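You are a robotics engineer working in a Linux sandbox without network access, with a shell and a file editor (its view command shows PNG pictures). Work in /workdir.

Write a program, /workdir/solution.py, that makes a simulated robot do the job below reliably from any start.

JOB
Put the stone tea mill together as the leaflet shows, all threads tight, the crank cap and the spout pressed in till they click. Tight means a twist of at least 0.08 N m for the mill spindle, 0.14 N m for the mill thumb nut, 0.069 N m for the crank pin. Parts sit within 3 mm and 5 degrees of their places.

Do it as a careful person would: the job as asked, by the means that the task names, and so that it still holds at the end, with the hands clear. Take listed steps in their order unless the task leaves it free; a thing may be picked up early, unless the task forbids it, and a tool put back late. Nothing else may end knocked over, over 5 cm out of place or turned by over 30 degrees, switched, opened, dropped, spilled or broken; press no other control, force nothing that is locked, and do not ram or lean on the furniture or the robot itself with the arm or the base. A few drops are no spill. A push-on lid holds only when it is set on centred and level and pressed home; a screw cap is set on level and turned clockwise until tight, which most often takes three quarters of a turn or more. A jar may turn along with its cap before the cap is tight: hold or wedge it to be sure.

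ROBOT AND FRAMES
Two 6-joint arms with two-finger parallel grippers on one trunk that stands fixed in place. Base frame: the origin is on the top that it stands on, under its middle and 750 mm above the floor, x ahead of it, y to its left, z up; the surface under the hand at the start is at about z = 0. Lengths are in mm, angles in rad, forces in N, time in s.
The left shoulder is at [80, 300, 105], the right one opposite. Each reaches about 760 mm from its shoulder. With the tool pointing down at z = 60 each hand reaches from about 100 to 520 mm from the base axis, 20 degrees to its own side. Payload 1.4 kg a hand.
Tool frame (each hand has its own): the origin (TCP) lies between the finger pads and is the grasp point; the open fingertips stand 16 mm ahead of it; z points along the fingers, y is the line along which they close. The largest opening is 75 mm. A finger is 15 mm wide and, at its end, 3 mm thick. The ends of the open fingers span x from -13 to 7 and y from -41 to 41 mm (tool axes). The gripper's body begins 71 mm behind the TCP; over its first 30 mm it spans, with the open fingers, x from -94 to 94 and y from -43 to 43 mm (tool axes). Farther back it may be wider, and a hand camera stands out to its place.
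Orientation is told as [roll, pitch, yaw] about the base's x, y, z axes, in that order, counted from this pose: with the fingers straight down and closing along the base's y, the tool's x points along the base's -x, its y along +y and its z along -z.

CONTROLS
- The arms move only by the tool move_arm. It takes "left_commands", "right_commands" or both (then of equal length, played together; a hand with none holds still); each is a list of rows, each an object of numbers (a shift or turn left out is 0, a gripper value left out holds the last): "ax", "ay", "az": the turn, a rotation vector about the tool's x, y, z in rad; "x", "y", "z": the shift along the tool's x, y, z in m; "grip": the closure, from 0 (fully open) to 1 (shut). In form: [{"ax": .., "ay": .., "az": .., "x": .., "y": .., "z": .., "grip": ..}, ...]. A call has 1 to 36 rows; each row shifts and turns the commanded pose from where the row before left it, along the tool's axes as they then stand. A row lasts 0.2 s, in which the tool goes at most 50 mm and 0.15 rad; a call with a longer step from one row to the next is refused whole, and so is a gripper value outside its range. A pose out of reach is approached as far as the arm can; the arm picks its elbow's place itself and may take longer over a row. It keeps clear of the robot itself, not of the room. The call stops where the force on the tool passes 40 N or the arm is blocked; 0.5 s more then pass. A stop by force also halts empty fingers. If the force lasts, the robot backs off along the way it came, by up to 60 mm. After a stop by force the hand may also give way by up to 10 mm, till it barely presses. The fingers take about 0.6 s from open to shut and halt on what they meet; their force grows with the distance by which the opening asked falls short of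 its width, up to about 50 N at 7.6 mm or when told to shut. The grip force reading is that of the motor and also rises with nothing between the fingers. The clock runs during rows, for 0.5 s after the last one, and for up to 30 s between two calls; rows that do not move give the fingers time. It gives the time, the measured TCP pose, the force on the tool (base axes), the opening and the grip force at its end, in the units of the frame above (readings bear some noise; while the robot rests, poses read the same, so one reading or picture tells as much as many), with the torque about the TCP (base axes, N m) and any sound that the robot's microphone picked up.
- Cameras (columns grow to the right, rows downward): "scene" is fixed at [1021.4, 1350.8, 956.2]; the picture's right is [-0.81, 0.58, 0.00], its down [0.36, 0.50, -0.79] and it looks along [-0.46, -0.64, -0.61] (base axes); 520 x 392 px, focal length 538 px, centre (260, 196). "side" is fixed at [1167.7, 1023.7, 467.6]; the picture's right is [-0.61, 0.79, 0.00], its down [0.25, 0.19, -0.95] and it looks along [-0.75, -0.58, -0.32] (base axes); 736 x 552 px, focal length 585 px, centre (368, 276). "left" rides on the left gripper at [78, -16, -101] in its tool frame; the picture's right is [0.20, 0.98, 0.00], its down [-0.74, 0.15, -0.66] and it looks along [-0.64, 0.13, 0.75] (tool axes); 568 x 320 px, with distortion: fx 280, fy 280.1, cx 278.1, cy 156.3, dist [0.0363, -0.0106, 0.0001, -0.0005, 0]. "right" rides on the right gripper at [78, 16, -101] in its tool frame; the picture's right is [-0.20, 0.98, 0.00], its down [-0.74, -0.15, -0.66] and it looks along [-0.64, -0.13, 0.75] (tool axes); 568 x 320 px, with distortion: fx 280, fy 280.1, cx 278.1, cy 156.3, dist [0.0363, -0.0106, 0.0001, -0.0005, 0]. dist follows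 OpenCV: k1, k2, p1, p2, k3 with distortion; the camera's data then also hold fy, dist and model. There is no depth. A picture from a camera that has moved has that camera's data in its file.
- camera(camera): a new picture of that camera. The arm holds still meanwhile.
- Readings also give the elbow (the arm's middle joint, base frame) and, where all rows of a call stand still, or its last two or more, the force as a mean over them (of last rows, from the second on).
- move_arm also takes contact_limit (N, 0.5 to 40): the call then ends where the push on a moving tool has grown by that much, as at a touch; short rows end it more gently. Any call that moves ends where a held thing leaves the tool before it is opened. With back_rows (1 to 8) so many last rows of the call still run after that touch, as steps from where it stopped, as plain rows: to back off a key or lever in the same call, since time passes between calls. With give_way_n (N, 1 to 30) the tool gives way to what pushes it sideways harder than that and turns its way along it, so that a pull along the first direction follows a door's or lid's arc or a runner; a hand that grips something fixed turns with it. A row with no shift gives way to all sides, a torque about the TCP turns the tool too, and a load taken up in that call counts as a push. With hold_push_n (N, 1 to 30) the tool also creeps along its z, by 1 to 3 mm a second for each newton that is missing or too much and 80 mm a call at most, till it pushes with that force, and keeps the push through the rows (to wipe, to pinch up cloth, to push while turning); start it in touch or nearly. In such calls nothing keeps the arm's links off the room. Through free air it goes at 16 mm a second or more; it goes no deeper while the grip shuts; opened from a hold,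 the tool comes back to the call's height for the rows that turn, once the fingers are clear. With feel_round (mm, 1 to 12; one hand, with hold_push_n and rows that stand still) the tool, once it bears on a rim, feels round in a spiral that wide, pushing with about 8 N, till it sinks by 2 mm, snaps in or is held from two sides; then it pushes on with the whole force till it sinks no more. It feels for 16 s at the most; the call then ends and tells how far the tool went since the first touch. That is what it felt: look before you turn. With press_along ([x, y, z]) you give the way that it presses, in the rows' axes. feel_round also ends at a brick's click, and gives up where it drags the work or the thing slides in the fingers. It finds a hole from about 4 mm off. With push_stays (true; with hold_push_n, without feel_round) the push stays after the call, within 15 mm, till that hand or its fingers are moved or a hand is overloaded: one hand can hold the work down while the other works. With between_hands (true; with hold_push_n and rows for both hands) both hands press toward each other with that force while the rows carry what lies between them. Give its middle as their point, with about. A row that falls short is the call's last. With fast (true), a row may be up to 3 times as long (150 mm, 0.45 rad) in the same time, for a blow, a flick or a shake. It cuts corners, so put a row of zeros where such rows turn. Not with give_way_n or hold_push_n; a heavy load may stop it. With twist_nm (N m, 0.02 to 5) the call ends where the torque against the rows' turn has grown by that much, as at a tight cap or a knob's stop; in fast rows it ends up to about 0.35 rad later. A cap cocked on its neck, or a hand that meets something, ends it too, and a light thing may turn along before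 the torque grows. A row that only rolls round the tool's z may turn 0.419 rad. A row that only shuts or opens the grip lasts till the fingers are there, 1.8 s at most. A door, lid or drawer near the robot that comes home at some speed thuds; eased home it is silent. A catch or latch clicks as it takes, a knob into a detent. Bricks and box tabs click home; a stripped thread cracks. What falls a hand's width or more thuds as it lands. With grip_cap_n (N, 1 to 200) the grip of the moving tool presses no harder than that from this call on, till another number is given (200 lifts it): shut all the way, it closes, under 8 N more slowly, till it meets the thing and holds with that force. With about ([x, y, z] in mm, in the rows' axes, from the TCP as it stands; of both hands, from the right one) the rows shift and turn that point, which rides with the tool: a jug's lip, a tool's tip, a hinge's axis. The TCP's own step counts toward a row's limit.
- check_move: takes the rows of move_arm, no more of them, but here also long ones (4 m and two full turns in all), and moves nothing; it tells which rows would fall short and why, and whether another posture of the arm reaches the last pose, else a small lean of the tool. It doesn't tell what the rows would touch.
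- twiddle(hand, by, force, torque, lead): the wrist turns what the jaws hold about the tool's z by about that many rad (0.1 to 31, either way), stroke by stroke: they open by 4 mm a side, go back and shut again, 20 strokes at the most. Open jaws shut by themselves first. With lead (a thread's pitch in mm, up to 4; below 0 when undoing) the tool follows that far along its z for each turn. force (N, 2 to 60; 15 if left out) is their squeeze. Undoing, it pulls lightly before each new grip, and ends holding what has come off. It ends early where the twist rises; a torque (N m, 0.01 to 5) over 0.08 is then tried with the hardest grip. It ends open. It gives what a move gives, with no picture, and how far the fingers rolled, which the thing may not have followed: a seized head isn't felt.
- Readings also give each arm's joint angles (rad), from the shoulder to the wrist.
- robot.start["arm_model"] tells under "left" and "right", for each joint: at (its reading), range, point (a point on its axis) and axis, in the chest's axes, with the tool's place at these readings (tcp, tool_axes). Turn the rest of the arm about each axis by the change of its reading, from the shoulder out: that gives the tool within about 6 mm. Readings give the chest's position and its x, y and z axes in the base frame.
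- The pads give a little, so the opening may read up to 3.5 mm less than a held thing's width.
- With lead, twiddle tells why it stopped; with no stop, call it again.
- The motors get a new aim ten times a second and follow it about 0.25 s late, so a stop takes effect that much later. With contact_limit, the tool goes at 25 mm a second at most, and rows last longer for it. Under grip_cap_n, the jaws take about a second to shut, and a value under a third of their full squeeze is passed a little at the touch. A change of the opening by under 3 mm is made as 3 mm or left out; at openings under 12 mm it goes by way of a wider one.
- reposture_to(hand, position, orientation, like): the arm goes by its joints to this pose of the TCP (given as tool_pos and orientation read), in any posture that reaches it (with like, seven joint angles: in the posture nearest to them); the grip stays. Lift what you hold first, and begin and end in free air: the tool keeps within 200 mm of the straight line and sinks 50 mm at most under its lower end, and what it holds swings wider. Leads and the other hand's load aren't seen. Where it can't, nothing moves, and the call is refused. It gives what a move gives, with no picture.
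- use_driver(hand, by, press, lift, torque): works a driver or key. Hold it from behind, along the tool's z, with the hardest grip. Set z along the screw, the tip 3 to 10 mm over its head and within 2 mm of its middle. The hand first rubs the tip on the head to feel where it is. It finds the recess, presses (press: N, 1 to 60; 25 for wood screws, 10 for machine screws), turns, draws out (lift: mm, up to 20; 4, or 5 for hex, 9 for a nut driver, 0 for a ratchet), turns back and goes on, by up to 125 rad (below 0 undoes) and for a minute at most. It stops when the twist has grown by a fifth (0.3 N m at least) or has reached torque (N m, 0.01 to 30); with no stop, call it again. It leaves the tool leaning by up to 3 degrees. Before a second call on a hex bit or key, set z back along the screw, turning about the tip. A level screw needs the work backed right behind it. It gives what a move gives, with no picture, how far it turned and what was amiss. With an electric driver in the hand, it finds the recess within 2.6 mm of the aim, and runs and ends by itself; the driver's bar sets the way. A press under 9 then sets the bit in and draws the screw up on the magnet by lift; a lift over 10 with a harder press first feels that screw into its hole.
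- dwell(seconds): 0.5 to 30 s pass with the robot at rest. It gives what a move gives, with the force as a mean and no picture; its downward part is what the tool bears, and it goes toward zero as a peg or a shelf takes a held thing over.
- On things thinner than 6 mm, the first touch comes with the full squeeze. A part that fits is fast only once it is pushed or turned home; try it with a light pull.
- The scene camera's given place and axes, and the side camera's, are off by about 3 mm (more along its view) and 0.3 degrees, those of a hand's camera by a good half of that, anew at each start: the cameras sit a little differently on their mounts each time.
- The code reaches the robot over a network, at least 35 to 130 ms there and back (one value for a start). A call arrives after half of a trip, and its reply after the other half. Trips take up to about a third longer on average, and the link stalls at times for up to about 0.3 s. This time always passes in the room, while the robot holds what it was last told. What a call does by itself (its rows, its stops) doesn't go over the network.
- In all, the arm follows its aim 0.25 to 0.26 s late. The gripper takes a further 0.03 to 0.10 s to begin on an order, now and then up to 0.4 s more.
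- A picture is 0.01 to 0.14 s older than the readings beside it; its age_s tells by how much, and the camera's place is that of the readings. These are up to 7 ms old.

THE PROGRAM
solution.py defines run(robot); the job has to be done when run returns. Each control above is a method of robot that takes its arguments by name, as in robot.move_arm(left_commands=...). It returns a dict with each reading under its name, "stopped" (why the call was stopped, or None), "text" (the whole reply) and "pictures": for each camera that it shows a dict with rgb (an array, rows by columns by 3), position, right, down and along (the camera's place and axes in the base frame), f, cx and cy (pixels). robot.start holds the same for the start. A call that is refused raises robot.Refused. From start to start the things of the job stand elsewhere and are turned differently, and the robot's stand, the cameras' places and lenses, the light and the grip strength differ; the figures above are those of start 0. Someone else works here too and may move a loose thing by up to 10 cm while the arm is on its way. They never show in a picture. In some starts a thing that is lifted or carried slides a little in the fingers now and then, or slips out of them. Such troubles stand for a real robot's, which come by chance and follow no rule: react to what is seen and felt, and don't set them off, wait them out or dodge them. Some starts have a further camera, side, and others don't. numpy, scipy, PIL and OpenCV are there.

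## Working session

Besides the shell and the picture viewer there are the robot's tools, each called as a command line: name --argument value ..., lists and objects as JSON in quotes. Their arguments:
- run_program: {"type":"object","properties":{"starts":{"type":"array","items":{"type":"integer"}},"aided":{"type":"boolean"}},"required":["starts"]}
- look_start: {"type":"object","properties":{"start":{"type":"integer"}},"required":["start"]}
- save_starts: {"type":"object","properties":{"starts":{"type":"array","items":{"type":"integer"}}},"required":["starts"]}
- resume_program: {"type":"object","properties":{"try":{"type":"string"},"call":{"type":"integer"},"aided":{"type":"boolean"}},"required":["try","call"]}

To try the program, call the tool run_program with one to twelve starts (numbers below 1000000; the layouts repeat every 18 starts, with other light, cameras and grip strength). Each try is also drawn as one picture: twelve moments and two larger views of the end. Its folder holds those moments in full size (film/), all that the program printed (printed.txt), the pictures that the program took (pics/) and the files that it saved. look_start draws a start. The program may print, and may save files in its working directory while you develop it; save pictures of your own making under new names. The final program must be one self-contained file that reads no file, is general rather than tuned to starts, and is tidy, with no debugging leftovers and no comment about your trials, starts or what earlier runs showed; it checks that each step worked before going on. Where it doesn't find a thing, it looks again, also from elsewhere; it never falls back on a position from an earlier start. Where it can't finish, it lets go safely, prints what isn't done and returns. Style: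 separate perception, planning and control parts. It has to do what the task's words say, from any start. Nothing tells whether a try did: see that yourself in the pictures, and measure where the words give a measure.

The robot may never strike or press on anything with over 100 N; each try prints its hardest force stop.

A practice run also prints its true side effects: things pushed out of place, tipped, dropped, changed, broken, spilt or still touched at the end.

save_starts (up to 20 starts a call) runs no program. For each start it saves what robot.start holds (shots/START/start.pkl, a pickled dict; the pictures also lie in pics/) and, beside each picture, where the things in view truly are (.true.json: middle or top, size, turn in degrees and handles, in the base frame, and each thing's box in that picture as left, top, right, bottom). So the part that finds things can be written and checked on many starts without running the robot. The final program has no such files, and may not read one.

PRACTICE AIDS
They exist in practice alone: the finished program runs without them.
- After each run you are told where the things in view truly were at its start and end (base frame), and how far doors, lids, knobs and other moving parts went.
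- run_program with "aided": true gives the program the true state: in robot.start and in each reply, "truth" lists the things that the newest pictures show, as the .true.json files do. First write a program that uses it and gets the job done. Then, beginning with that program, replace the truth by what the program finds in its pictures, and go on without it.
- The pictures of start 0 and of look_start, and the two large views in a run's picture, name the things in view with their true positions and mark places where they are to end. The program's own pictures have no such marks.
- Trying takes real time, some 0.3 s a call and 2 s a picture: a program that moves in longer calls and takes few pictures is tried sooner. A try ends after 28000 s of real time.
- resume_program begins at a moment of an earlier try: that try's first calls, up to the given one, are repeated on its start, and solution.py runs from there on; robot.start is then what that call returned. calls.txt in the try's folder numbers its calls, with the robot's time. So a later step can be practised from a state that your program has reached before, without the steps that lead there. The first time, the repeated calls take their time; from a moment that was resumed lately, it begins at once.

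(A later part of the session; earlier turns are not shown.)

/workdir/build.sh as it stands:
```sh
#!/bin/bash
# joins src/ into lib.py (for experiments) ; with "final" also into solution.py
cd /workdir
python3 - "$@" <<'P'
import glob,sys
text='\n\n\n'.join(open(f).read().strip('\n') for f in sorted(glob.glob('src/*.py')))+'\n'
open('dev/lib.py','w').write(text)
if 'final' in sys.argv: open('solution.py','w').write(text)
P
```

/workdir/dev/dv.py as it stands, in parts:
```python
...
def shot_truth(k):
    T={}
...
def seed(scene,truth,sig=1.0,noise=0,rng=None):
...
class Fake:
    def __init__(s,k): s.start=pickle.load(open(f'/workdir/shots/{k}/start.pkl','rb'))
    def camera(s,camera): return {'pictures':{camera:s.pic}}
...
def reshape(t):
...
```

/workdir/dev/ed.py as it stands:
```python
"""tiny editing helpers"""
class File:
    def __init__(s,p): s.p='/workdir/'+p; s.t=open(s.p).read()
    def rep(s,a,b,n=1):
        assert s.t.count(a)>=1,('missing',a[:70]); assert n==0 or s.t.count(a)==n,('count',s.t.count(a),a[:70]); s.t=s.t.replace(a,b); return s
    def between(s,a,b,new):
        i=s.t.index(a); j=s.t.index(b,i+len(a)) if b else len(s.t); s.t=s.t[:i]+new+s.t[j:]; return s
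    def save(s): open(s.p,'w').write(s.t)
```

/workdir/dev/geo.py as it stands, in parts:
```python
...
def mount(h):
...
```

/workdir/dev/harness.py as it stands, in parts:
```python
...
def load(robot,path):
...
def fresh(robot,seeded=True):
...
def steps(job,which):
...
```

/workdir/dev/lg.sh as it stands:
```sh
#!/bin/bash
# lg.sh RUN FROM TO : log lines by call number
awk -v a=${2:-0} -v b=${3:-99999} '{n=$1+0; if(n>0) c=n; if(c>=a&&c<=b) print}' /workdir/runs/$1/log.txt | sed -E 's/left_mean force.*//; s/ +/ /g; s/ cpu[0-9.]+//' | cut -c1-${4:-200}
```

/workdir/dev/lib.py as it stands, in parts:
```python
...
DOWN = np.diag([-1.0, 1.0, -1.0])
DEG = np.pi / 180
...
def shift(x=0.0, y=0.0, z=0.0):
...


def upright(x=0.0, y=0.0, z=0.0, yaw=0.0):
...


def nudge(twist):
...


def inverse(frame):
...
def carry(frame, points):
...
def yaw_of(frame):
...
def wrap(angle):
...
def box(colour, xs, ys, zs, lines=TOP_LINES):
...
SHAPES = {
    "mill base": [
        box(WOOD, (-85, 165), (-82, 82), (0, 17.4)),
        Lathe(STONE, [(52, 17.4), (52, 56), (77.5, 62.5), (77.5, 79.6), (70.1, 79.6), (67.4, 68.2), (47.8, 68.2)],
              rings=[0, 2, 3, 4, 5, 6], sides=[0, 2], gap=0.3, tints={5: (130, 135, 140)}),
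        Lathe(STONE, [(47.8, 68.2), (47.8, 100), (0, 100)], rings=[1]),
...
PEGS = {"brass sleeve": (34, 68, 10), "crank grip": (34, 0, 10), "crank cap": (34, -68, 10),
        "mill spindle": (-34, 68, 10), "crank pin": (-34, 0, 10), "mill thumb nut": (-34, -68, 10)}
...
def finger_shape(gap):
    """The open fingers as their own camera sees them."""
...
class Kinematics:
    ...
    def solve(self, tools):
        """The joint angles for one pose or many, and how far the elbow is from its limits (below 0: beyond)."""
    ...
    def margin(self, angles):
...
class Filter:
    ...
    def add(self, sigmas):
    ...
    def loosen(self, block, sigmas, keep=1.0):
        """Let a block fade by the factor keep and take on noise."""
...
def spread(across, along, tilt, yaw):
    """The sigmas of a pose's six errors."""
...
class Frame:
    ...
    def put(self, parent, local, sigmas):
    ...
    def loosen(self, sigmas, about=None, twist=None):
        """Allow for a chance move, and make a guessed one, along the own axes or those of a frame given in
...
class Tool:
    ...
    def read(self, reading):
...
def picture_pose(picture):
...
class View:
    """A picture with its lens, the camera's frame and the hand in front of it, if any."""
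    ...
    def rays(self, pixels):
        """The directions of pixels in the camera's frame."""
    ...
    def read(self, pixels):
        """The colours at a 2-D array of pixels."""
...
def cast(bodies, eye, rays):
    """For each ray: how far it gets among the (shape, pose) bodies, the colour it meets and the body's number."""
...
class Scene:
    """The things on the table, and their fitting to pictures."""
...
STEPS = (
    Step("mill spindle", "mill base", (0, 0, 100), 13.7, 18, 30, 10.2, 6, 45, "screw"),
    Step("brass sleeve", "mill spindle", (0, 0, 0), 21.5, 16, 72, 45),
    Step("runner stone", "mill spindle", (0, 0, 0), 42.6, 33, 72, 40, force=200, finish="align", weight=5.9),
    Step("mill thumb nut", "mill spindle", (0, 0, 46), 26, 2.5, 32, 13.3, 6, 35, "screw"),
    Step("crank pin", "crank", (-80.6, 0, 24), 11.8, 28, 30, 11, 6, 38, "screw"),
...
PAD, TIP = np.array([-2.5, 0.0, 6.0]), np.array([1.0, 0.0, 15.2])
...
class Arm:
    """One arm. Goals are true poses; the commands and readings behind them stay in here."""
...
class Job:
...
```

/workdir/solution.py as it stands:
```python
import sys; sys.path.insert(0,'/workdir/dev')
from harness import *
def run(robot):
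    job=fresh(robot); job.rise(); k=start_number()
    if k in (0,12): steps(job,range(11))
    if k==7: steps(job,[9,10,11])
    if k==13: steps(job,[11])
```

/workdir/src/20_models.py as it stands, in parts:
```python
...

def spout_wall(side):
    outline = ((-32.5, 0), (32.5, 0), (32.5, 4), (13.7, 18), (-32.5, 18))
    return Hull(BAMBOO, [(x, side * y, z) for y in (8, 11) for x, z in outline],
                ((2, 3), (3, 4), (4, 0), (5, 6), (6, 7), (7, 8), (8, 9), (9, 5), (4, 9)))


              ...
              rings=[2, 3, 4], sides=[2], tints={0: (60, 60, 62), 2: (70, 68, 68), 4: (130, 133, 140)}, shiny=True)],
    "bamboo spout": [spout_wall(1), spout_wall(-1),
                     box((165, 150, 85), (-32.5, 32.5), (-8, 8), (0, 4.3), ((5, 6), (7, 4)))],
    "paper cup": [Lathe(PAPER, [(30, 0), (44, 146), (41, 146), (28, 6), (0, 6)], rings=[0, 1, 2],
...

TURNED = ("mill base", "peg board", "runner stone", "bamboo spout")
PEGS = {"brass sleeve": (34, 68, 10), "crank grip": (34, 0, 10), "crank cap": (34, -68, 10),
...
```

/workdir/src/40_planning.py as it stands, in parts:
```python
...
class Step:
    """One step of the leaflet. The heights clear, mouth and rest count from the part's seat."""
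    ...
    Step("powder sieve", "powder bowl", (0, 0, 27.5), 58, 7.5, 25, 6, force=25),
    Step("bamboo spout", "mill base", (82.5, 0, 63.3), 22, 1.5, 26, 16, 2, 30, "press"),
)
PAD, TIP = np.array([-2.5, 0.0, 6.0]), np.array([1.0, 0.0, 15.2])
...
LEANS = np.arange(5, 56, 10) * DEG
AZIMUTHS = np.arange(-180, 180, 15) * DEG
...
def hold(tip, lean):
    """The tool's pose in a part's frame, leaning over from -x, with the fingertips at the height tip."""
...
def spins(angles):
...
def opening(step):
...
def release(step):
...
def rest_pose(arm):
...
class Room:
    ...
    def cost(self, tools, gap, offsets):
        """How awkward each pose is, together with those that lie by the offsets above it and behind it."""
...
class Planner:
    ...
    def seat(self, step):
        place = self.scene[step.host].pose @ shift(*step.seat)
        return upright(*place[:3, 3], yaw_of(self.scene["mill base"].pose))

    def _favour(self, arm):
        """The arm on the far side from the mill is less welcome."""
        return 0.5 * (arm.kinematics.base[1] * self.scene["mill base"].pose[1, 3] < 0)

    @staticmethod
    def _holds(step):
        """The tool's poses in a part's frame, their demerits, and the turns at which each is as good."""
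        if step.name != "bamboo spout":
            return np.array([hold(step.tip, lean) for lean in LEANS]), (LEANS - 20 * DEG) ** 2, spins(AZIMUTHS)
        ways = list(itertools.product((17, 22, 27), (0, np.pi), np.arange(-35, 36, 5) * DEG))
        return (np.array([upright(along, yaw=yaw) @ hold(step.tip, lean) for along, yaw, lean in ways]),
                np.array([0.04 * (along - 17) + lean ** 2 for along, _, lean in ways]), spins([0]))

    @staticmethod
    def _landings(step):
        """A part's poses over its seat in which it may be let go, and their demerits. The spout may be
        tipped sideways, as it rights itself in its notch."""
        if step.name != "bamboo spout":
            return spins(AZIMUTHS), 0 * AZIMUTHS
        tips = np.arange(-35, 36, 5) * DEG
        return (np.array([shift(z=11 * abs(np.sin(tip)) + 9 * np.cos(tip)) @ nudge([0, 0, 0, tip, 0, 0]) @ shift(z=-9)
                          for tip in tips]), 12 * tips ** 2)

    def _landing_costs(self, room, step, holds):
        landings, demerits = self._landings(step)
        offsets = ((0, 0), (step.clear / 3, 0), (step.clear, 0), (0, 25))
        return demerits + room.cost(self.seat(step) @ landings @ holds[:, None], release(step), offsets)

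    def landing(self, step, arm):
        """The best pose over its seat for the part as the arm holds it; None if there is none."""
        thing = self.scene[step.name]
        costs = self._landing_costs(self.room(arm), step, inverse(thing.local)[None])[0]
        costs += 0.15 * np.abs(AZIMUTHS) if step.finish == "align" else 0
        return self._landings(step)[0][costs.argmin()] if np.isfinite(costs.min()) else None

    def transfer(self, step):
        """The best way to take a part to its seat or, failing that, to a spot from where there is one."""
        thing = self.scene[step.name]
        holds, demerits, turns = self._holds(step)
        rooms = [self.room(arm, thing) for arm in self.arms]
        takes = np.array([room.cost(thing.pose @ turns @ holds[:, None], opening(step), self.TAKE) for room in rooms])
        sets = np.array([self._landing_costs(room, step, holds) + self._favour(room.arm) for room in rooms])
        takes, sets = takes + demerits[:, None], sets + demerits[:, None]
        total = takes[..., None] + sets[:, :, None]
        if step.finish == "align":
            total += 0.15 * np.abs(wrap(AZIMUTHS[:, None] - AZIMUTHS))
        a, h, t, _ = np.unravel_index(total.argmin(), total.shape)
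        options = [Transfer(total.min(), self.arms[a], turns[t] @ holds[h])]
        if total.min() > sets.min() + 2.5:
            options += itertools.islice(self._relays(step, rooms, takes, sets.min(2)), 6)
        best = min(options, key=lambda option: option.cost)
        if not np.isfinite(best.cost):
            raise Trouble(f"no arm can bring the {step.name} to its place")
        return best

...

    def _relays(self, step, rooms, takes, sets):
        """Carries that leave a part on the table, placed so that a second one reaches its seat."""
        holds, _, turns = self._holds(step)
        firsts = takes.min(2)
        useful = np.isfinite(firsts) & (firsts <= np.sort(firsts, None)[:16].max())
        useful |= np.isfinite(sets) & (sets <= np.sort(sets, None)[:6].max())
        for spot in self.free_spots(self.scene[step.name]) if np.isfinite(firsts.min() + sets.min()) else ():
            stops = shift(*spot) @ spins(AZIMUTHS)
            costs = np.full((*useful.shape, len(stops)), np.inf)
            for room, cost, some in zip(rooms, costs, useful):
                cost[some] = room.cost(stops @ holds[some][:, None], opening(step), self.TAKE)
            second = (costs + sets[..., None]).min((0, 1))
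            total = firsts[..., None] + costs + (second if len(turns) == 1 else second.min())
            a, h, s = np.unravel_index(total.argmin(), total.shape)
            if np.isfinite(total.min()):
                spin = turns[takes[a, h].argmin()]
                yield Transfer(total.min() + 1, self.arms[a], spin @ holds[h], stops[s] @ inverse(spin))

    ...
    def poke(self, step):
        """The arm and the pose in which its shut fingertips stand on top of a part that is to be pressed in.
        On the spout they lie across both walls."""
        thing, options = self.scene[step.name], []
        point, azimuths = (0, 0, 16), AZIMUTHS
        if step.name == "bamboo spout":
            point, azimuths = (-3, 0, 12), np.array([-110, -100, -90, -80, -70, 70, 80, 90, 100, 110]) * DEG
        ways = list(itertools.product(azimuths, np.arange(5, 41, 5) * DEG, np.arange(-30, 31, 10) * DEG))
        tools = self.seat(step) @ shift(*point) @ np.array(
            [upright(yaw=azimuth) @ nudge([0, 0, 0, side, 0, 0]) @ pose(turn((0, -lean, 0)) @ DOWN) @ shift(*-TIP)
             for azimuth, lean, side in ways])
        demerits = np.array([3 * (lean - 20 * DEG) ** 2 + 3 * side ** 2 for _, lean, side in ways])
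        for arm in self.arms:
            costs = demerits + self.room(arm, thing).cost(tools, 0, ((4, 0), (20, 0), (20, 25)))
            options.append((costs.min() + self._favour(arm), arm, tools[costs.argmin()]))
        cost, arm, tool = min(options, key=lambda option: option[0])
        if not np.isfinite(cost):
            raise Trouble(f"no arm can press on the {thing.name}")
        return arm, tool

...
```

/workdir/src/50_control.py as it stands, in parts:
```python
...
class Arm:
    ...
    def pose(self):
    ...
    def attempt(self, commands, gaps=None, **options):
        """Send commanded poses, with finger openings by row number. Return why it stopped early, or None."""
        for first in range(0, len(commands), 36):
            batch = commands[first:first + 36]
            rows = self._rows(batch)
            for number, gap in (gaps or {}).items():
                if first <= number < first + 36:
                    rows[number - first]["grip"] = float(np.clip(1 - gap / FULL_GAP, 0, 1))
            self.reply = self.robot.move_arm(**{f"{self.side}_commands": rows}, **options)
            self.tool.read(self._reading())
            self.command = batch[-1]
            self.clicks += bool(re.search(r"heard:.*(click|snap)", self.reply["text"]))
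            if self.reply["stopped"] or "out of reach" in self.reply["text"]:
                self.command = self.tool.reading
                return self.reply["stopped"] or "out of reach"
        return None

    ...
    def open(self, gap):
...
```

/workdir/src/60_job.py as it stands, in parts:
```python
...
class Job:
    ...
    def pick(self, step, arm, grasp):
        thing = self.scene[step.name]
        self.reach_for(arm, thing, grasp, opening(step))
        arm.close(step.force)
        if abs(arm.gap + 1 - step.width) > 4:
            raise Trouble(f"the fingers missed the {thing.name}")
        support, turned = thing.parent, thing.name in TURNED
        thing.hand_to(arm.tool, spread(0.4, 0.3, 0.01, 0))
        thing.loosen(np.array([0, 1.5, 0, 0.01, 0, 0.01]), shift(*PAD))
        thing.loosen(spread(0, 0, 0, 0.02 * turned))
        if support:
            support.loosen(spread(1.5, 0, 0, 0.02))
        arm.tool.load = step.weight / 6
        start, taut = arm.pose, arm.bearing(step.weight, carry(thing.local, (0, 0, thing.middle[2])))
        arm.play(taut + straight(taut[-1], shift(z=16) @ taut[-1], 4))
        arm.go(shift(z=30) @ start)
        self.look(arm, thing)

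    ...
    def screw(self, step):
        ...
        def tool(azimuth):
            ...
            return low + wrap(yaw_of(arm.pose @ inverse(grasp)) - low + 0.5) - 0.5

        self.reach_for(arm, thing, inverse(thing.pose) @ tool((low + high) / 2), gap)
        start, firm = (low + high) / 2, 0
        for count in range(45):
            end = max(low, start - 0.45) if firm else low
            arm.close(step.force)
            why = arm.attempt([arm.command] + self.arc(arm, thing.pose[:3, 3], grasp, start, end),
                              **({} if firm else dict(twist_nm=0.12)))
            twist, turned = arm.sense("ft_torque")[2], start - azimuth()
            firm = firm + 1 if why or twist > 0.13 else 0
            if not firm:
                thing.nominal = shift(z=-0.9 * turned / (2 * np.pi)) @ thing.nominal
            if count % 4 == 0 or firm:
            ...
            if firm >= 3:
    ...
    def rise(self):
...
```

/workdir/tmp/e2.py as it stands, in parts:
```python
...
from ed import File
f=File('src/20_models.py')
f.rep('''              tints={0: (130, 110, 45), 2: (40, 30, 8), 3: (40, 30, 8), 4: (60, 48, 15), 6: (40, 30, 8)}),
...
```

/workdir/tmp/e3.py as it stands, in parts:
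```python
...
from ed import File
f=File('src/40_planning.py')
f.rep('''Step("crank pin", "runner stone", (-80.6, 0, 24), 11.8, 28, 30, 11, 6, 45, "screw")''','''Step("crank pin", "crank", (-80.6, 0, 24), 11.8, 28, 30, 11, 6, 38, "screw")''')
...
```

View /workdir/start0/pics/000_scene.png

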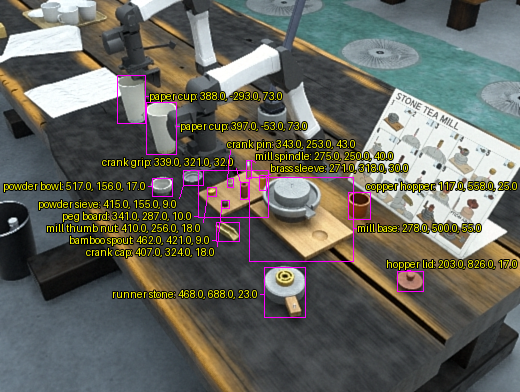

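```bash
cd /workdir; ./build.sh; cat tmp/p2.py; time python3 tmp/p1.py all 0 6 11
```

```text
import sys; sys.path.insert(0,'dev')
from dv import *
for k in map(int,sys.argv[1:]):
    r=Fake(k); sc=Scene(); arms=[Arm(r,s,sc) for s in('left','right')]; seed(sc,shot_truth(k)); P=Planner(sc,arms)
    for st in STEPS[:-1]:
        th=sc[st.name]; host=sc[st.host]; th.put(host,shift(*st.seat),np.zeros(6))
    sc['runner stone'].put(sc['mill base'],shift(z=100),np.zeros(6))
    place=sc['mill base'].pose@shift(82.5,0,63.3)
    arm=arms[0] if place[1,3]>0 else arms[1]
    room=P.room(arm,sc['bamboo spout'])
    line='%2d'%k
    for psis in ([0],[-10,0,10]):
      for tau in (0,10,20,25,30,35,40,45,55):
        opts=list(itertools.product((17,22,27),(0,180),range(-50,51,5),{tau,-tau},psis))
        tools=np.array([place@shift(z=11*abs(np.sin(t*DEG)))@shift(-9)@upright(yaw=p*DEG)@shift(9)@nudge([0,0,0,t*DEG,0,0])@shift(x)@upright(yaw=s*DEG)@hold(1.5,l*DEG) for x,s,l,t,p in opts])
        rm,mg=room.judge(tools,32); rm2,mg2=room.judge(shift(z=20)@tools,32)
        rm=np.minimum(rm,rm2); mg=np.minimum(mg,mg2)
        score=np.where(mg>.04,np.minimum(rm,8)-1e-3*np.array([o[0] for o in opts]),-99); i=score.argmax()
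        if score[i]>1.5: break
      line+='  | x%d side%d lean%d tau%d psi%d room %.0f margin %.2f'%(*opts[i],rm[i],mg[i])
    print(line,flush=True)
 0 mill spindle    l cost 0.2 pick 25/  18 set 25/  -8 tilt 0  | turn l lean 10 span 180  cpu 0.5
 0 brass sleeve    l cost 0.3 pick 25/  14 set 25/  -8 tilt 0  cpu 0.2
 0 runner stone    l cost 0.6 pick 35/  24 set 35/ -25 tilt 0 yaw 105  | turn l lean 10 span 180  cpu 0.5
 0 mill thumb nut  l cost 1.1 pick 25/  -5 set 25/  -8 tilt 0  | turn l lean 10 span 140  cpu 0.5
 0 crank pin       l cost 0.2 pick 25/  -3 set 25/  -7 tilt 0  | turn l lean 10 span 130  cpu 0.4
 0 crank grip      l cost 0.8 pick 45/  73 set 45/  -7 tilt 0  cpu 0.1
 0 crank cap       l cost 1.0 pick 25/  -1 set 25/  -7 tilt 0  | poke l 30/  -7 side 0  cpu 0.3
 0 copper hopper   l cost 0.2 pick 25/  -4 set 25/   8 tilt 0  cpu 0.2
 0 hopper lid      l cost 0.3 pick 25/  -1 set 25/  -8 tilt 0  cpu 0.1
 0 powder bowl     l cost 0.6 pick 15/   0 set 15/  67 tilt 0  cpu 0.1
 0 powder sieve    l cost 0.6 pick 15/   1 set 15/  67 tilt 0  cpu 0.2
 0 bamboo spout    l cost 3.4 pick 15/  72 x22 lean-15 set 21/  23 tilt 15  | poke l 27/ -64 side -10  cpu 0.7
 6 mill spindle    l cost 0.1 pick 25/  14 set 25/   1 tilt 0  | turn l lean 10 span 180  cpu 0.5
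 6 brass sleeve    l cost 0.2 pick 25/  -2 set 25/   1 tilt 0  cpu 0.2
 6 runner stone    l cost 1.3 pick 55/  10 set 55/ -27 tilt 0 yaw 150  | turn l lean 10 span 150  cpu 0.5
 6 mill thumb nut  l cost 1.1 pick 25/   4 set 25/   1 tilt 0  | turn l lean 15 span 120  cpu 0.5
 6 crank pin       l cost 0.1 pick 25/   2 set 25/  -3 tilt 0  | turn l lean 15 span 140  cpu 0.5
 6 crank grip      l cost 0.5 pick 35/  55 set 35/  -3 tilt 0  cpu 0.1
 6 crank cap       l cost 0.9 pick 25/  -6 set 25/  -3 tilt 0  | poke l 30/  -3 side 0  cpu 0.4
 6 copper hopper   l cost 0.2 pick 25/  -1 set 25/   1 tilt 0  cpu 0.2
 6 hopper lid      l cost 0.3 pick 25/  -0 set 25/   1 tilt 0  cpu 0.1
 6 powder bowl     l cost 0.8 pick 15/   7 set 15/  64 tilt 0  cpu 0.1
 6 powder sieve    l cost 0.6 pick 25/  -3 set 25/  67 tilt 0  cpu 0.1
 6 bamboo spout    no arm can bring the bamboo spout to its place  | poke l 36/ -68 side -10  cpu 0.5
11 mill spindle    r cost 0.1 pick 25/   3 set 25/   1 tilt 0  | turn r lean 10 span 180  cpu 0.6
11 brass sleeve    r cost 0.3 pick 25/   7 set 25/   1 tilt 0  cpu 0.2
11 runner stone    r cost 0.5 pick 25/  22 set 25/ -15 tilt 0 yaw -120  | turn r lean 10 span 180  cpu 0.4
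11 mill thumb nut  r cost 1.2 pick 25/  25 set 25/   1 tilt 0  | turn r lean 10 span 140  cpu 0.4
11 crank pin       r cost 0.2 pick 25/  -4 set 25/   5 tilt 0  | turn r lean 15 span 140  cpu 0.3
11 crank grip      r cost 0.4 pick 25/  14 set 25/   5 tilt 0  cpu 0.1
11 crank cap       r cost 1.1 pick 25/  45 set 25/   5 tilt 0  | poke r 30/   5 side 0  cpu 0.3
11 copper hopper   r cost 0.2 pick 25/   6 set 25/   1 tilt 0  cpu 0.1
11 hopper lid      r cost 0.3 pick 35/   1 set 35/   1 tilt 0  cpu 0.1
11 powder bowl     r cost 0.7 pick 15/   2 set 15/  83 tilt 0  cpu 0.1
11 powder sieve    r cost 0.7 pick 15/   1 set 15/  83 tilt 0  cpu 0.1
11 bamboo spout    r cost 2.0 pick 20/  24 x17 lean-20 set 21/  39 tilt 5  | poke r 27/ -56 side 10  cpu 0.6
real	0m11.060s
user	0m11.676s
sys	0m0.237s
```

```bash
cd /workdir; cat > tmp/p3.py <<'E'
import sys; sys.path.insert(0,'dev')
from dv import *
for k in map(int,sys.argv[1:]):
    r=Fake(k); job=Job(r); sc=job.scene; P=job.planner; seed(sc,shot_truth(k))
    for a in job.arms: a.tool.read(rest_pose(a))
    for st in STEPS[:-1]:
        th=sc[st.name]; host=sc[st.host]; th.put(host,inverse(host.pose)@P.seat(st),np.zeros(6))
    st=STEPS[-1]; th=sc[st.name]
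    holds,dem,turns=P._holds(st)
    print(k,'mill',sc['mill base'].pose[:2,3],yaw_of(sc['mill base'].pose)/DEG,'spout',th.pose[:2,3],yaw_of(th.pose)/DEG)
    for a in job.arms:
        room=P.room(a,th)
        t=room.cost(th.pose@turns@holds[:,None],opening(st),P.TAKE)
        print(a.side,'takes',np.isfinite(t).sum(),t.min())
        L,d=P._landings(st)
        for offs in (((0,0),),((0,0),(26/3,0)),((0,0),(26/3,0),(20,0)),((0,0),(26/3,0),(26,0)),((0,0),(0,25))):
            for gap in (36,32):
                c=d+room.cost(P.seat(st)@L@holds[:,None],gap,offs)
                print('  ',offs,gap,np.isfinite(c).sum(),c.min().round(2))
E
python3 tmp/p3.py 6
```

```text
6 mill [305.4  553.02] 92.0 spout [448. 583.] 126.0
left takes 0 inf
   ((0, 0),) 36 22 2.9
   ((0, 0),) 32 22 2.8
   ((0, 0), (8.666666666666666, 0)) 36 19 3.01
   ((0, 0), (8.666666666666666, 0)) 32 19 2.91
   ((0, 0), (8.666666666666666, 0), (20, 0)) 36 16 3.3
   ((0, 0), (8.666666666666666, 0), (20, 0)) 32 16 3.3
   ((0, 0), (8.666666666666666, 0), (26, 0)) 36 15 3.67
   ((0, 0), (8.666666666666666, 0), (26, 0)) 32 15 3.67
   ((0, 0), (0, 25)) 36 15 3.66
   ((0, 0), (0, 25)) 32 15 3.66
right takes 0 inf
   ((0, 0),) 36 0 inf
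   ((0, 0),) 32 0 inf
   ((0, 0), (8.666666666666666, 0)) 36 0 inf
   ((0, 0), (8.666666666666666, 0)) 32 0 inf
   ((0, 0), (8.666666666666666, 0), (20, 0)) 36 0 inf
   ((0, 0), (8.666666666666666, 0), (20, 0)) 32 0 inf
   ((0, 0), (8.666666666666666, 0), (26, 0)) 36 0 inf
   ((0, 0), (8.666666666666666, 0), (26, 0)) 32 0 inf
   ((0, 0), (0, 25)) 36 0 inf
   ((0, 0), (0, 25)) 32 0 inf
```

```bash
cd /workdir; cat > tmp/e1.py <<'E'
import sys; sys.path.insert(0,'dev')
from ed import File
f=File('src/40_planning.py')
f.between('    @staticmethod\n    def _holds(step):','    def landing(self',
'''    @staticmethod
    def _holds(step):
        """The tool's poses in a part's frame, and their demerits."""
        if step.name != SPOUT:
            return np.array([hold(step.tip, lean) for lean in LEANS]), (LEANS - 20 * DEG) ** 2
        ways = list(itertools.product((17, 22, 27), (0, np.pi), np.arange(-35, 36, 5) * DEG))
        return (np.array([upright(along, yaw=yaw) @ hold(step.tip, lean) for along, yaw, lean in ways]),
                np.array([0.04 * (along - 17) + lean ** 2 for along, _, lean in ways]))

    @staticmethod
    def _turns(step, half_width=11):
        """The turns about its own axis with which a part may be taken or let go, and their demerits. The spout
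        may be tipped sideways, raised so that its lower side stays clear, as it rights itself."""
        if step.name != SPOUT:
            return spins(AZIMUTHS), 0 * AZIMUTHS
        tips = np.arange(-35, 36, 5) * DEG
        return (np.array([shift(z=half_width * abs(np.sin(tip)) + 9 * np.cos(tip)) @ nudge([0, 0, 0, tip, 0, 0])
                          @ shift(z=-9) for tip in tips]), 12 * tips ** 2)

    def _landing_costs(self, room, step, holds):
        landings, demerits = self._turns(step)
        offsets = ((0, 0), (step.clear / 3, 0), (step.clear, 0), (0, 25))
        return demerits + room.cost(self.seat(step) @ landings @ holds[:, None], release(step), offsets)

''')
f.rep('return self._landings(step)[0][costs.argmin()]','return self._turns(step)[0][costs.argmin()]')
f.rep('''        holds, demerits, turns = self._holds(step)
        rooms =''','''        holds, demerits = self._holds(step)
        turns, doubts = self._turns(step, opening(step) / 2 + 2)
        rooms =''')
f.rep('takes, sets = takes + demerits[:, None], sets + demerits[:, None]','takes, sets = takes + demerits[:, None] + 8 * doubts, sets + demerits[:, None]')
f.rep('self._relays(step, rooms, takes, sets.min(2)), 6)','self._relays(step, rooms, turns, takes, sets.min(2)), 6)')
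f.rep('def _relays(self, step, rooms, takes, sets):','def _relays(self, step, rooms, turns, takes, sets):')
f.rep('''        holds, _, turns = self._holds(step)
        firsts = takes.min(2)''','''        holds, firsts = self._holds(step)[0], takes.min(2)''')
f.rep('(second if len(turns) == 1 else second.min())','(second if step.name == SPOUT else second.min())')
f.rep('if step.name == "bamboo spout":','if step.name == SPOUT:')
f.rep('Step("bamboo spout",','Step(SPOUT,')
f.save()
f=File('src/20_models.py')
f.rep('    "bamboo spout": [spout_wall(1), spout_wall(-1),\n                     box(','    SPOUT: [spout_wall(1), spout_wall(-1), box(')
f.rep('TURNED = ("mill base", "peg board", "runner stone", "bamboo spout")','TURNED = ("mill base", "peg board", "runner stone", SPOUT)')
f.rep('\n\n\ndef spout_wall','\nSPOUT = "bamboo spout"\n\n\ndef spout_wall')
f.save()
f=File('src/60_job.py')
f.rep('''        thing.loosen(np.array([0, 1.5, 0, 0.01, 0, 0.01]), shift(*PAD))
''','''        askew = np.arcsin(grasp[2, 1])
        thing.loosen(np.array([0, 1.5, 0, 0.01 + abs(askew) / 2, 0, 0.01]), shift(*PAD), np.r_[0, 0, 0, -askew / 2, 0, 0])
''')
f.save()
E
python3 tmp/e1.py; ./build.sh; time python3 tmp/p1.py 11 $(seq 0 17)
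```

```text
 0 bamboo spout    l cost 3.4 pick 15/  72 x22 lean-15 set 21/  23 tilt 15  | poke l 27/ -64 side -10  cpu 1.8
 1 bamboo spout    r cost 3.9 pick  5/  -9 x17 lean5 -> stop [160.  -5.] yaw -105; r cost 1.4 pick 20/  -4 x17 lean20 set 20/ -55 tilt 0  | poke r 27/  18 side 10  cpu 5.2
 2 bamboo spout    r cost 1.5 pick 20/  27 x17 lean20 set 20/ -65 tilt 0  | poke r 27/   9 side 10  cpu 1.8
 3 bamboo spout    l cost 5.4 pick 10/  41 x17 lean10 -> stop [160. 130.] yaw -60; l cost 2.9 pick 15/  -0 x22 lean-15 set 21/  23 tilt 15  | poke l 31/ -76 side -10  cpu 3.1
 4 bamboo spout    l cost 5.7 pick 11/  66 x22 lean-10 set 27/  16 tilt 20  | poke l 36/ -74 side -10  cpu 1.2
 5 bamboo spout    l cost 6.9 pick 15/  43 x17 lean15 -> stop [250. 220.] yaw -30; l cost 4.5 pick 10/  -5 x22 lean-10 set 27/  22 tilt 25  | poke l 31/ -66 side -10  cpu 2.2
 6 bamboo spout    l cost 8.7 pick 21/  90 x17 lean20 -> stop [295. 221.] yaw -15; l cost 5.7 pick 10/   3 x22 lean-10 set 31/  20 tilt 25  | poke l 36/ -68 side -10  cpu 3.1
 7 bamboo spout    r cost 1.9 pick 20/   1 x17 lean-20 set 21/  40 tilt 5  | poke r 27/ -54 side 10  cpu 1.6
 8 bamboo spout    r cost 2.7 pick 21/  58 x17 lean-20 set 20/  92 tilt 5  | poke r 27/   6 side 10  cpu 2.4
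 9 bamboo spout    l cost 7.4 pick 20/  83 x17 lean20 -> stop [295. 220.] yaw -15; l cost 4.5 pick 10/   3 x22 lean-10 set 27/  22 tilt 25  | poke l 36/ -67 side -10  cpu 3.6
10 bamboo spout    r cost 1.9 pick 25/  49 x17 lean-25 set 25/  88 tilt 0  | poke r 27/   3 side 10  cpu 2.5
11 bamboo spout    r cost 2.0 pick 20/  24 x17 lean-20 set 21/  39 tilt 5  | poke r 27/ -56 side 10  cpu 1.7
12 bamboo spout    l cost 4.4 pick 15/ -42 x17 lean15 -> stop [205. 175.] yaw -75; r cost 1.7 pick 20/ -33 x17 lean20 set 20/ -85 tilt 0  | poke r 27/ -10 side 10  cpu 6.1
13 bamboo spout    r cost 4.7 pick 25/ -15 x17 lean-25 -> stop [ 250. -365.] yaw 135; r cost 1.5 pick 20/  30 x17 lean20 set 20/ -68 tilt 0  | poke r 27/   6 side 10  cpu 4.7
14 bamboo spout    l cost 4.6 pick 16/  76 x17 lean-15 set 25/  20 tilt 15  | poke l 27/ -66 side -10  cpu 1.5
15 bamboo spout    r cost 1.9 pick 20/ -91 x17 lean20 set 20/ -63 tilt 0  | poke r 27/  11 side 10  cpu 2.6
16 bamboo spout    r cost 1.4 pick 20/   5 x17 lean20 set 20/ -65 tilt 0  | poke r 27/   9 side 10  cpu 2.2
17 bamboo spout    r cost 1.5 pick 20/ -51 x17 lean20 set 20/ -62 tilt 0  | poke r 27/  12 side 10  cpu 2.5
real	0m34.822s
user	0m50.695s
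sys	0m0.807s
```

```bash
cd /workdir; python3 - <<'E'
import pickle
s=pickle.load(open('shots/0/start.pkl','rb'))
print({k:(type(v).__name__) for k,v in s.items()})
print({k:v for k,v in s['pictures']['left'].items() if k!='rgb'})
print({k:v for k,v in s['pictures']['scene'].items() if k!='rgb'})
print(s['text'][:300])
E
head -c 1500 runs/012_start7/calls.txt; ls runs/012_start7; dev/lg.sh 012_start7 60 110 220 | tail -30
```

```text
{'stopped': 'NoneType', 'text': 'str', 't': 'float', 'left_tool_pos': 'list', 'left_orientation': 'list', 'left_ft_force': 'list', 'left_ft_torque': 'list', 'left_finger_gap': 'float', 'left_gripper_force': 'float', 'left_joint angles': 'list', 'left_elbow': 'list', 'right_tool_pos': 'list', 'right_orientation': 'list', 'right_ft_force': 'list', 'right_ft_torque': 'list', 'right_finger_gap': 'float', 'right_gripper_force': 'float', 'right_joint angles': 'list', 'right_elbow': 'list', 'chest position': 'list', 'chest axes': 'list', 'pictures': 'dict', 'arm_model': 'dict'}
{'position': array([319.7, 280.9, 223.4]), 'right': array([-2.011e-01,  9.796e-01, -9.000e-04]), 'down': array([0.7489, 0.1543, 0.6445]), 'along': array([ 0.6315,  0.1289, -0.7646]), 'f': 280.0, 'cx': 278.1, 'cy': 156.3, 'fy': 280.1, 'dist': array([ 0.0363, -0.0106,  0.0001, -0.0005,  0.    ]), 'model': 'radial', 'age_s': 0.114}
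{'position': array([1021.4, 1350.8,  956.2]), 'right': array([-0.8131,  0.5821,  0.    ]), 'down': array([ 0.3554,  0.4964, -0.792 ]), 'along': array([-0.461 , -0.644 , -0.6105]), 'f': 538.5, 'cx': 260.0, 'cy': 196.0, 'age_s': 0.106}
t: 0.0
left_tool_pos: [396.0, 296.4, 121.5]
left_orientation: [-0.005, 0.016, 0.0]
left_ft_force: [-0.3, -0.1, 0.6]
left_ft_torque: [0.0, 0.0, 0.0]
left_finger_gap: 75.1
left_gripper_force: 0.1
left_joint angles: [0.007, 0.44, 0.0, 1.302, 1.415, 1.566, 0.007]
left_elbow: [191.9, 298.9, 343.9]
right_
1 2.4 s move_arm
2 4.8 s move_arm
3 5.2 s check_move
4 9.1 s move_arm
5 9.2 s camera
6 10.9 s move_arm
7 11.0 s camera
8 12.4 s move_arm
9 13.2 s move_arm
10 14.0 s move_arm
11 15.6 s move_arm
12 17.2 s move_arm
13 18.0 s move_arm
14 18.1 s camera
15 19.5 s check_move
16 25.9 s move_arm
17 25.9 s camera
18 27.8 s move_arm
19 29.0 s move_arm
20 29.8 s move_arm
21 29.9 s camera
22 31.7 s move_arm
23 32.5 s move_arm
24 33.3 s move_arm
25 34.5 s move_arm
26 35.2 s move_arm
27 36.7 s move_arm
28 38.1 s move_arm
29 38.2 s camera
30 38.8 s check_move
31 45.0 s move_arm
32 45.1 s camera
33 46.5 s move_arm
34 46.6 s camera
35 47.8 s move_arm
36 48.7 s move_arm
37 49.5 s move_arm
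38 50.3 s move_arm
39 51.9 s move_arm
40 53.5 s move_arm
41 54.3 s move_arm
42 54.4 s camera
43 54.8 s check_move
44 60.4 s move_arm
45 60.5 s camera
46 62.5 s move_arm
47 62.5 s camera
48 63.8 s move_arm
49 64.6 s move_arm
50 66.0 s move_arm
51 67.0 s move_arm
52 68.4 s move_arm
53 68.5 s camera
54 69.3 s check_move
55 72.7 s move_arm
56 72.8 s camera
57 74.5 s move_arm
58 74.6 s camera
59 75.8 s move_arm
60 76.7 s move_arm
61 78.4 s move_arm
62 80.0 s move_arm
63 80.8 s move_arm
64 80.9 s camera
65 82.3 s check_move
66 85.9 s move_arm
67 85.9 s camera
68 88.2 s move_arm
69 89.0 s move_arm
70 89.8 s move_arm
71 90.6 s move_arm
72 90.7 s camera
73 92.8 s move_arm
74 93.6 s move_arm
75 95.0 s move_arm
76 96.0 s move_arm
77 97.0 s move_arm
78 98.0 s move_arm
79 99.1 s move_arm
80 100.1 s move_arm
81 101.1 s movecalls.txt
d
film
film.png
log.txt
pics
printed.txt
s10.state
s11.state
s9.state
solution.py
v
 67 look set_on.look cam(0.1,-0.4,0.6) base=0.97 stone=0.84 hopper=0.94 lid=0.89 bowl=0.67 sieve=0.97
 68 88.2 r line_up.go n1 p(297,-462,106) lag(1.0,-0.0,3.4) F(-0,-1,1) Tz0.02 g21.4/30 rel(0.8,2.4,25.3)(-0.0,-0.2) 
 69 89.0 r settle.slide n1 p(295,-460,100) lag(1.3,0.4,0.7) F(0,1,0) Tz-0.03 g21.4/30 rel(-0.6,0.1,19.2)(0.2,0.1) 
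 70 89.8 r settle.slide n1 p(294,-460,100) lag(0.7,0.9,-2.1) F(-2,1,-1) Tz0.02 g21.4/30 rel(-0.4,-0.7,19.2)(0.1,0.3) 
 71 90.6 r settle.slide n1 p(295,-462,104) lag(1.0,0.1,-0.7) F(0,0,-1) Tz-0.02 g21.4/31 rel(0.8,0.4,23.3)(-0.0,0.1) 
 72 look look.choose cam(-0.0,-0.0,0.0) spout=0.83
 72 look look.choose cam(-0.0,-0.0,0.0) spout=0.84 spout(-0.1,-1.4,-1.9)
 72 look look.choose cam(-0.0,0.0,-0.0) spout=0.69
 72 look look.choose cam(-0.0,-0.0,0.0) spout=0.61 spout(-0.1,-2.0,-3.0)
 72 look look.choose cam(-0.0,-0.0,-0.0) spout=0.51 spout(-0.1,-0.2,3.8)
 72 look look.choose cam(0.0,0.0,0.0) spout=0.35
 72 look look.choose cam(0.0,0.0,0.0) spout=0.28
 72 look set_on.look cam(0.3,-0.1,0.1) base=0.94 stone=0.82 hopper=1.00 lid=0.85 bowl=0.69 sieve=0.93
 73 92.8 r line_up.go n1 p(296,-462,102) lag(1.8,-0.3,1.2) F(-1,0,1) Tz0.01 g21.4/30 rel(1.2,0.8,20.9)(-0.1,-0.0) 
 74 93.6 r settle.slide n1 p(294,-461,101) lag(1.4,-0.3,-0.2) F(-0,-1,0) Tz-0.02 g21.4/30 rel(-0.0,-0.5,19.6)(0.1,0.3) 
 75 95.0 r set_on.slide n4 p(295,-460,91) lag(1.7,-0.0,1.2) F(1,-0,2) Tz0.03 g21.4/30 rel(-0.5,-0.3,10.3)(-0.1,-0.1) 
 76 96.0 r set_on.slide n2 p(294,-460,83) lag(1.6,-0.2,2.9) F(-1,0,3) Tz0.00 g21.4/30 rel(-0.4,-0.4,1.7)(-0.1,-0.2) 
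 77 97.0 r press n2 p(294,-460,82) lag(7.1,-4.7,11.2) F(1,-1,7) Tz-0.01 g21.4/30 
 78 98.0 r press n2 p(294,-458,81) lag(13.3,-7.1,17.8) F(0,-0,10) Tz-0.02 g21.4/30 heard: snap
 79 99.1 r press n2 p(294,-458,80) lag(19.0,-11.7,25.0) F(-2,2,15) Tz0.02 g21.4/30 
 80 100.1 r press n2 p(293,-458,80) lag(25.0,-15.9,32.0) F(-1,1,18) Tz0.03 g21.4/30 
 81 101.1 r press n2 p(292,-458,78) lag(29.7,-20.2,37.1) F(-1,0,22) Tz-0.03 g21.4/30 
 82 102.1 r press n2 p(291,-457,75) lag(35.4,-24.3,41.0) F(2,-1,25) Tz-0.06 g21.4/30 
 83 103.1 r press n2 p(291,-456,72) lag(41.4,-27.3,43.7) F(2,-2,28) Tz0.04 g21.6/32 
 84 105.5 r let_go n9 p(294,-458,78) lag(7.0,-1.9,-0.7) F(2,-1,-0) Tz0.08 g21.4/30 
 85 106.6 r let_go.open n1 p(289,-456,79) lag(2.3,0.1,0.4) F(-1,0,-0) Tz0.01 g36.4/0 
 86 108.0 r let_go.go n4 p(290,-444,127) lag(1.0,0.9,0.1) F(0,-1,-2) Tz0.00 g36.4/0 
 87 look look cam(0.1,-0.2,0.1) base=0.96 stone=0.82 hopper=0.92 lid=0.89 bowl=0.79 sieve=0.97 spout=0.85 spout(0.5,1.5,-1.0)
DONE bamboo spout call 87 t 108 in mill (82.6,-0.0,64.0) tilt 0.5 yaw 0 misfit (1.9,0.7,0.5) | truth ([296.0, -445.0, 73.0], 0, -93.0)
SAVED s11 call 87 t 108.0
```

```bash
cd /workdir; cat > dev/mock.py <<'E'
"""crude offline stand-in for the robot: perfect following, rendered models, rule-based contacts"""
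from dv import *
BY={s.name:s for s in STEPS}
class Mock:
    class Refused(Exception): pass
    def __init__(s,k,seed_=0,events=None):
        s.rng=np.random.default_rng(seed_); s.st=pickle.load(open(f'/workdir/shots/{k}/start.pkl','rb')); s.t=0.; s.n=0; s.events=events or (lambda m:None)
        s.sc=Scene(); seed(s.sc,shot_truth(k)); s.P={t.name:t.pose for t in s.sc.known if t.name!='crank'}
        s.on={n:'peg board' for n in PEGS}; s.left={}; s.done=set(); s.heard=''
        s.start=s.st; s.A={d:Arm(s,d,s.sc) for d in('left','right')}; s.rays={}
        for a in s.A.values():
            e=s.sc.estimate; e.mean[a.tool.joints]=s.rng.normal(0,1,12)*np.r_[[.02]*6,[.01]*3,0,0,0]; e.mean[a.tool.stand]=s.rng.normal(0,1,6)*spread(3,3,.004,.004)
            a.g=75.; a.held=None; a.tz=0; a.cmd=a.command; a.mnt=a.mount@nudge(s.rng.normal(0,1,6)*spread(1,1,.003,.003))
        s.start=dict(s.st); s.start['pictures']={n:s.picture(n) for n in s.st['pictures']}
    def bodies(s): return [(SHAPES[n],P) for n,P in s.P.items()]+[(SHAPES['crank'],s.P['runner stone'])]
    def pose(s,n): return s.P['runner stone' if n=='crank' else n]
    def picture(s,name):
        p=dict(s.st['pictures'][name]); B=s.bodies()
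        if name not in s.rays:
            v=View(p,None); s.rays[name]=v.rays(np.mgrid[:v.size[1],:v.size[0]][::-1].reshape(2,-1).T)
        if name in s.A:
            a=s.A[name]; C=a.pose@a.mnt; R=a.tool.reading@a.mount; B=B+[(finger_shape(a.g),a.pose)]
            p.update(position=R[:3,3],right=R[:3,0],down=R[:3,1],along=R[:3,2])
        else: C=picture_pose(p)
        col=cast(B,C[:3,3],s.rays[name]@C[:3,:3].T)[1].reshape(p['rgb'].shape)
        p['rgb']=(cv2.GaussianBlur(col,(0,0),.6)+s.rng.normal(0,2,col.shape)).clip(0,255).astype(np.uint8); return p
    def reply(s,stopped=None,**k):
        r=dict(t=s.t,stopped=stopped,text=s.heard,**k); s.heard=''
        for d,a in s.A.items():
            T=a.tool.reading
            r.update({f'{d}_tool_pos':T[:3,3].copy(),f'{d}_orientation':Rotation.from_matrix(T[:3,:3]@DOWN).as_euler('xyz'),f'{d}_finger_gap':a.g,f'{d}_ft_torque':[0,0,a.tz],f'{d}_ft_force':[0,0,0],f'{d}_gripper_force':0})
        return r
    def camera(s,camera): s.n+=1; s.t+=.1; return s.reply(pictures={camera:s.picture(camera)})
    def check_move(s,**k): s.n+=1; return s.reply()
    def move(s,n,T):
        D=T@inverse(s.P[n]); s.P[n]=T
        for m,h in s.on.items():
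            if h==n or h=='crank' and n=='runner stone': s.move(m,D@s.P[m])
    def seat(s,n): st=BY[n]; return s.pose(st.host)@shift(*st.seat)
    def floor(s,n,T):
        """height at which part n stops at this place, and its support"""
        if n in BY:
            st=BY[n]; S=s.seat(n); d=np.linalg.norm((T-S)[:2,3]); was=s.P[n][2,3]-S[2,3]
            if d<2.0+2*(n==SPOUT) or d<8 and 0<=was+1<st.mouth: return S[2,3]+(s.left.get(n,st.rest)),st.host
            if d<st.width/2+3 and was>0: return S[2,3]+st.mouth,None
        if n in PEGS and np.linalg.norm((T-s.P['peg board']@shift(*PEGS[n]))[:2,3])<4: return 10,'peg board'
        return 0,None
    def drop(s,a):
        n,a.held=a.held,None; z,h=s.floor(n,s.P[n]); xy=s.P[n][:2,3]; yaw=yaw_of(s.P[n])
        if h and h!='peg board':
            xy=s.seat(n)[:2,3]
            if n==SPOUT: yaw=yaw_of(s.seat(n))
        if h: s.on[n]=h
        elif z>0: xy=xy+s.rng.normal(0,1,2)*30+(150,0); z=0
        s.move(n,upright(*xy,z,yaw))
    def move_arm(s,**k):
        s.n+=1; d='left' if 'left_commands' in k else 'right'; a=s.A[d]; rows=k[d+'_commands']; s.t+=.6; s.events(s)
        assert 1<=len(rows)<=36
        for r in rows:
            v=np.array([r.get(c,0) for c in('x','y','z','ax','ay','az')])*np.r_[[1000]*3,1,1,1]; f=3 if k.get('fast') else 1
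            assert np.linalg.norm(v[:3])<=50*f and np.linalg.norm(v[3:])<=.15*f,('step too long',v)
            a.cmd=a.cmd@nudge(v); s.t+=.2; q,m=a.kinematics.solve(a.cmd)
            if min(m,a.kinematics.margin(q))<0 and not a.tool.reading is None and a.lift==0 and min(m,a.kinematics.margin(q))<-.15: s.heard='out of reach'; a.cmd=a.tool.reading; return s.reply()
            a.tool.read(a.cmd); T=a.pose; a.tz=.04
            if a.held:
                n=a.held; N=T@a.rel; st=BY.get(n); z,h=s.floor(n,N)
                if st and st.finish=='screw' and h==st.host and N[2,3]<z+3 and a.seated:
                    s.left[n]=s.left.get(n,st.rest)+wrap(yaw_of(N)-yaw_of(s.P[n]))/2/np.pi*3; N=upright(*s.seat(n)[:2,3],s.seat(n)[2,3]+max(s.left[n],0),yaw_of(N)); s.move(n,N); a.rel=inverse(T)@N
                    if s.left[n]<=0:
                        s.left[n]=0; a.tz=.25; s.done.add(n)
                        if 'twist_nm' in k: a.cmd=a.tool.reading; return s.reply('twist')
                else:
                    if N[2,3]<z: up=shift(z=z-N[2,3]); a.tool.read(up@a.cmd); N=up@N
                    s.move(n,N)
            elif a.g<5:
                tip=carry(T,TIP)
                for n,top,r_ in(('crank cap',16,10),(SPOUT,12,40)):
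                    P=s.P[n]; near=np.linalg.norm((P[:3,3]-tip)[:2])<r_ or getattr(a,'poking',None)==n
                    if near and tip[2]<P[2,3]+top:
                        if getattr(a,'poking',None)!=n: a.poking=n; a.poke=a.cmd
                        a.tool.read(a.poke)
                        if P[2,3]+top-tip[2]>20 and n not in s.done and s.on.get(n)==BY[n].host: s.done.add(n); s.left[n]=0; s.move(n,shift(z=-2)@P); s.heard='heard: click'
                    elif getattr(a,'poking',None)==n: a.poking=None
            if 'grip' in r:
                g=75*(1-r['grip'])
                if a.held and g>a.g: s.drop(a)
                if not a.held:
                    a.g,g0=g,a.g
                    for n,P in s.P.items():
                        if n in BY and g<BY[n].width<g0+2:
                            l=carry(inverse(P),carry(T,PAD)); st=BY[n]
                            if (abs(l[1])<8 and abs(l[0])<(33 if n==SPOUT else 8)) and abs(l[2]-st.tip-11)<10:
                                a.held=n; a.g=st.width-1; a.seated=s.on.pop(n,None)==st.host
                                y=T[:3,1]; a.rel=inverse(T)@shift(*(y*((carry(T,PAD)-P[:3,3])@y)*(1,1,0)*(not a.seated)))@P
        return s.reply()
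    def verdict(s):
        out=[]
        for st in STEPS:
            D=inverse(s.seat(st.name))@s.P[st.name]
            if np.linalg.norm(D[:3,3])>3 or st.finish in('screw','press') and st.name not in s.done: out.append(st.name)
        return out,round(wrap(yaw_of(s.P['runner stone'])-yaw_of(s.P['mill base']))/DEG,1),round(s.t)
E
cat > tmp/m1.py <<'E'
import sys; sys.path.insert(0,'/workdir/dev')
from harness import *
from mock import Mock
k=int(sys.argv[1]); d=f'/workdir/tmp/mock_start{k}'; os.system(f'rm -rf {d}'); os.makedirs(d); os.chdir(d); G['dump']=False
m=Mock(k); job=fresh(m); job.rise(); t0=time.time()
steps(job,range(12)); print(m.verdict(),time.time()-t0)
E
OMP_NUM_THREADS=1 python3 tmp/m1.py 0 2>&1 | tail -20 | cut -c1-200
```

```text
DONE mill spindle call 63 t 83 in mill (-0.4,0.3,100.8) tilt 0.5 yaw 30 misfit (0.5,0.8,0.5) | truth None
DONE brass sleeve call 86 t 105 in mill (-0.4,0.5,100.6) tilt 0.2 yaw 15 misfit (0.4,0.2,0.1) | truth None
TROUBLE runner stone the runner stone isn't where it was call 110
(['runner stone', 'mill thumb nut', 'crank pin', 'crank grip', 'crank cap', 'copper hopper', 'hopper lid', 'powder bowl', 'powder sieve', 'bamboo spout'], np.float64(105.4), 129) 15.384358167648315
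```

```bash
cd /workdir; dev/lg.sh ../tmp/mock_start0 92 111 200
```

```text
 92 109.4 l reach_for.go n2 p(457,659,54) lag(-0.0,-0.0,0.0) F(0,0,0) Tz0.04 g66.6/0 
 93 110.2 l reach_for.go n1 p(458,662,49) lag(-0.0,-0.0,0.0) F(0,0,0) Tz0.04 g66.6/0 
 94 111.0 l pick.close n1 p(458,662,49) lag(-0.0,-0.0,0.0) F(0,0,0) Tz0.04 g41.6/0 
 95 113.6 l bring.pick n10 p(473,678,102) lag(-0.0,-0.0,0.0) F(0,0,0) Tz0.04 g41.6/0 
 96 114.6 l pick.go n2 p(458,662,79) lag(-0.0,-0.0,0.0) F(0,0,0) Tz0.04 g41.6/0 
 97 look pick.look cam(0.0,0.0,0.0)
 97 look look.choose cam(-0.0,0.0,-0.0) stone=0.99
 99 118.9 l set_on.travel n18 p(284,466,241) lag(0.0,-0.0,-0.0) F(0,0,0) Tz0.04 g41.6/0 rel(10.9,-15.7,92.4)(-3.6,4.8) 
 100 look set_on.look cam(0.0,0.0,0.0)
 100 look look.choose cam(-0.0,0.0,0.0) stone=0.99
 100 look look.choose cam(0.0,0.0,0.0)
 101 120.0 l line_up.go n2 p(272,458,218) lag(0.0,-0.0,-0.0) F(0,0,0) Tz0.04 g41.6/0 rel(0.0,0.0,68.0)(-0.0,0.0) 
 102 121.0 l line_up.go n2 p(272,458,196) lag(0.0,-0.0,-0.0) F(0,0,0) Tz0.04 g41.6/0 rel(0.0,0.0,46.0)(-0.0,0.0) 
 103 look set_on.look cam(-0.0,-0.1,-0.1) base=1.00 spout=1.00
 103 look look.choose cam(-0.0,0.0,-0.0) stone=0.99
 104 121.9 l line_up.go n1 p(272,458,193) lag(0.0,-0.0,-0.0) F(0,0,0) Tz0.04 g41.6/0 rel(0.0,-0.0,43.0)(-0.0,0.0) 
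 105 123.3 l set_on.slide n4 p(272,458,182) lag(0.0,-0.0,-0.0) F(0,0,0) Tz0.04 g41.6/0 rel(-0.2,0.2,32.0)(-0.0,0.0) 
 106 125.1 l set_on.slide n6 p(271,458,150) lag(0.0,-0.0,3.9) F(0,0,0) Tz0.04 g41.6/0 rel(-0.7,0.7,-0.2)(-0.0,-0.0) 
 107 126.5 l set_on.let_go n4 p(256,447,127) lag(0.0,-0.0,0.0) F(0,0,0) Tz0.04 g41.6/0 
 108 127.3 l let_go.open n1 p(256,447,128) lag(0.0,-0.0,0.0) F(0,0,0) Tz0.04 g56.6/0 
 109 128.7 l let_go.go n4 p(232,442,171) lag(0.0,-0.0,-0.0) F(0,0,0) Tz0.04 g56.6/0 
 110 look bring.look cam(0.0,-0.0,-0.0) base=0.99 board=1.00 spindle=1.00 crank=0.18 nut=0.94 grip=0.96 cap=0.90 spout=0.72
 110 look look.choose cam(-0.0,-0.0,0.0) stone=0.24 stone(-0.0,0.5,-6.2)
 110 look look.choose cam(-0.0,-0.0,0.0) stone=0.26 stone(0.5,0.7,-6.6)
TROUBLE runner stone the runner stone isn't where it was call 110
SAVED trouble call 110 t 128.80000000000047
```

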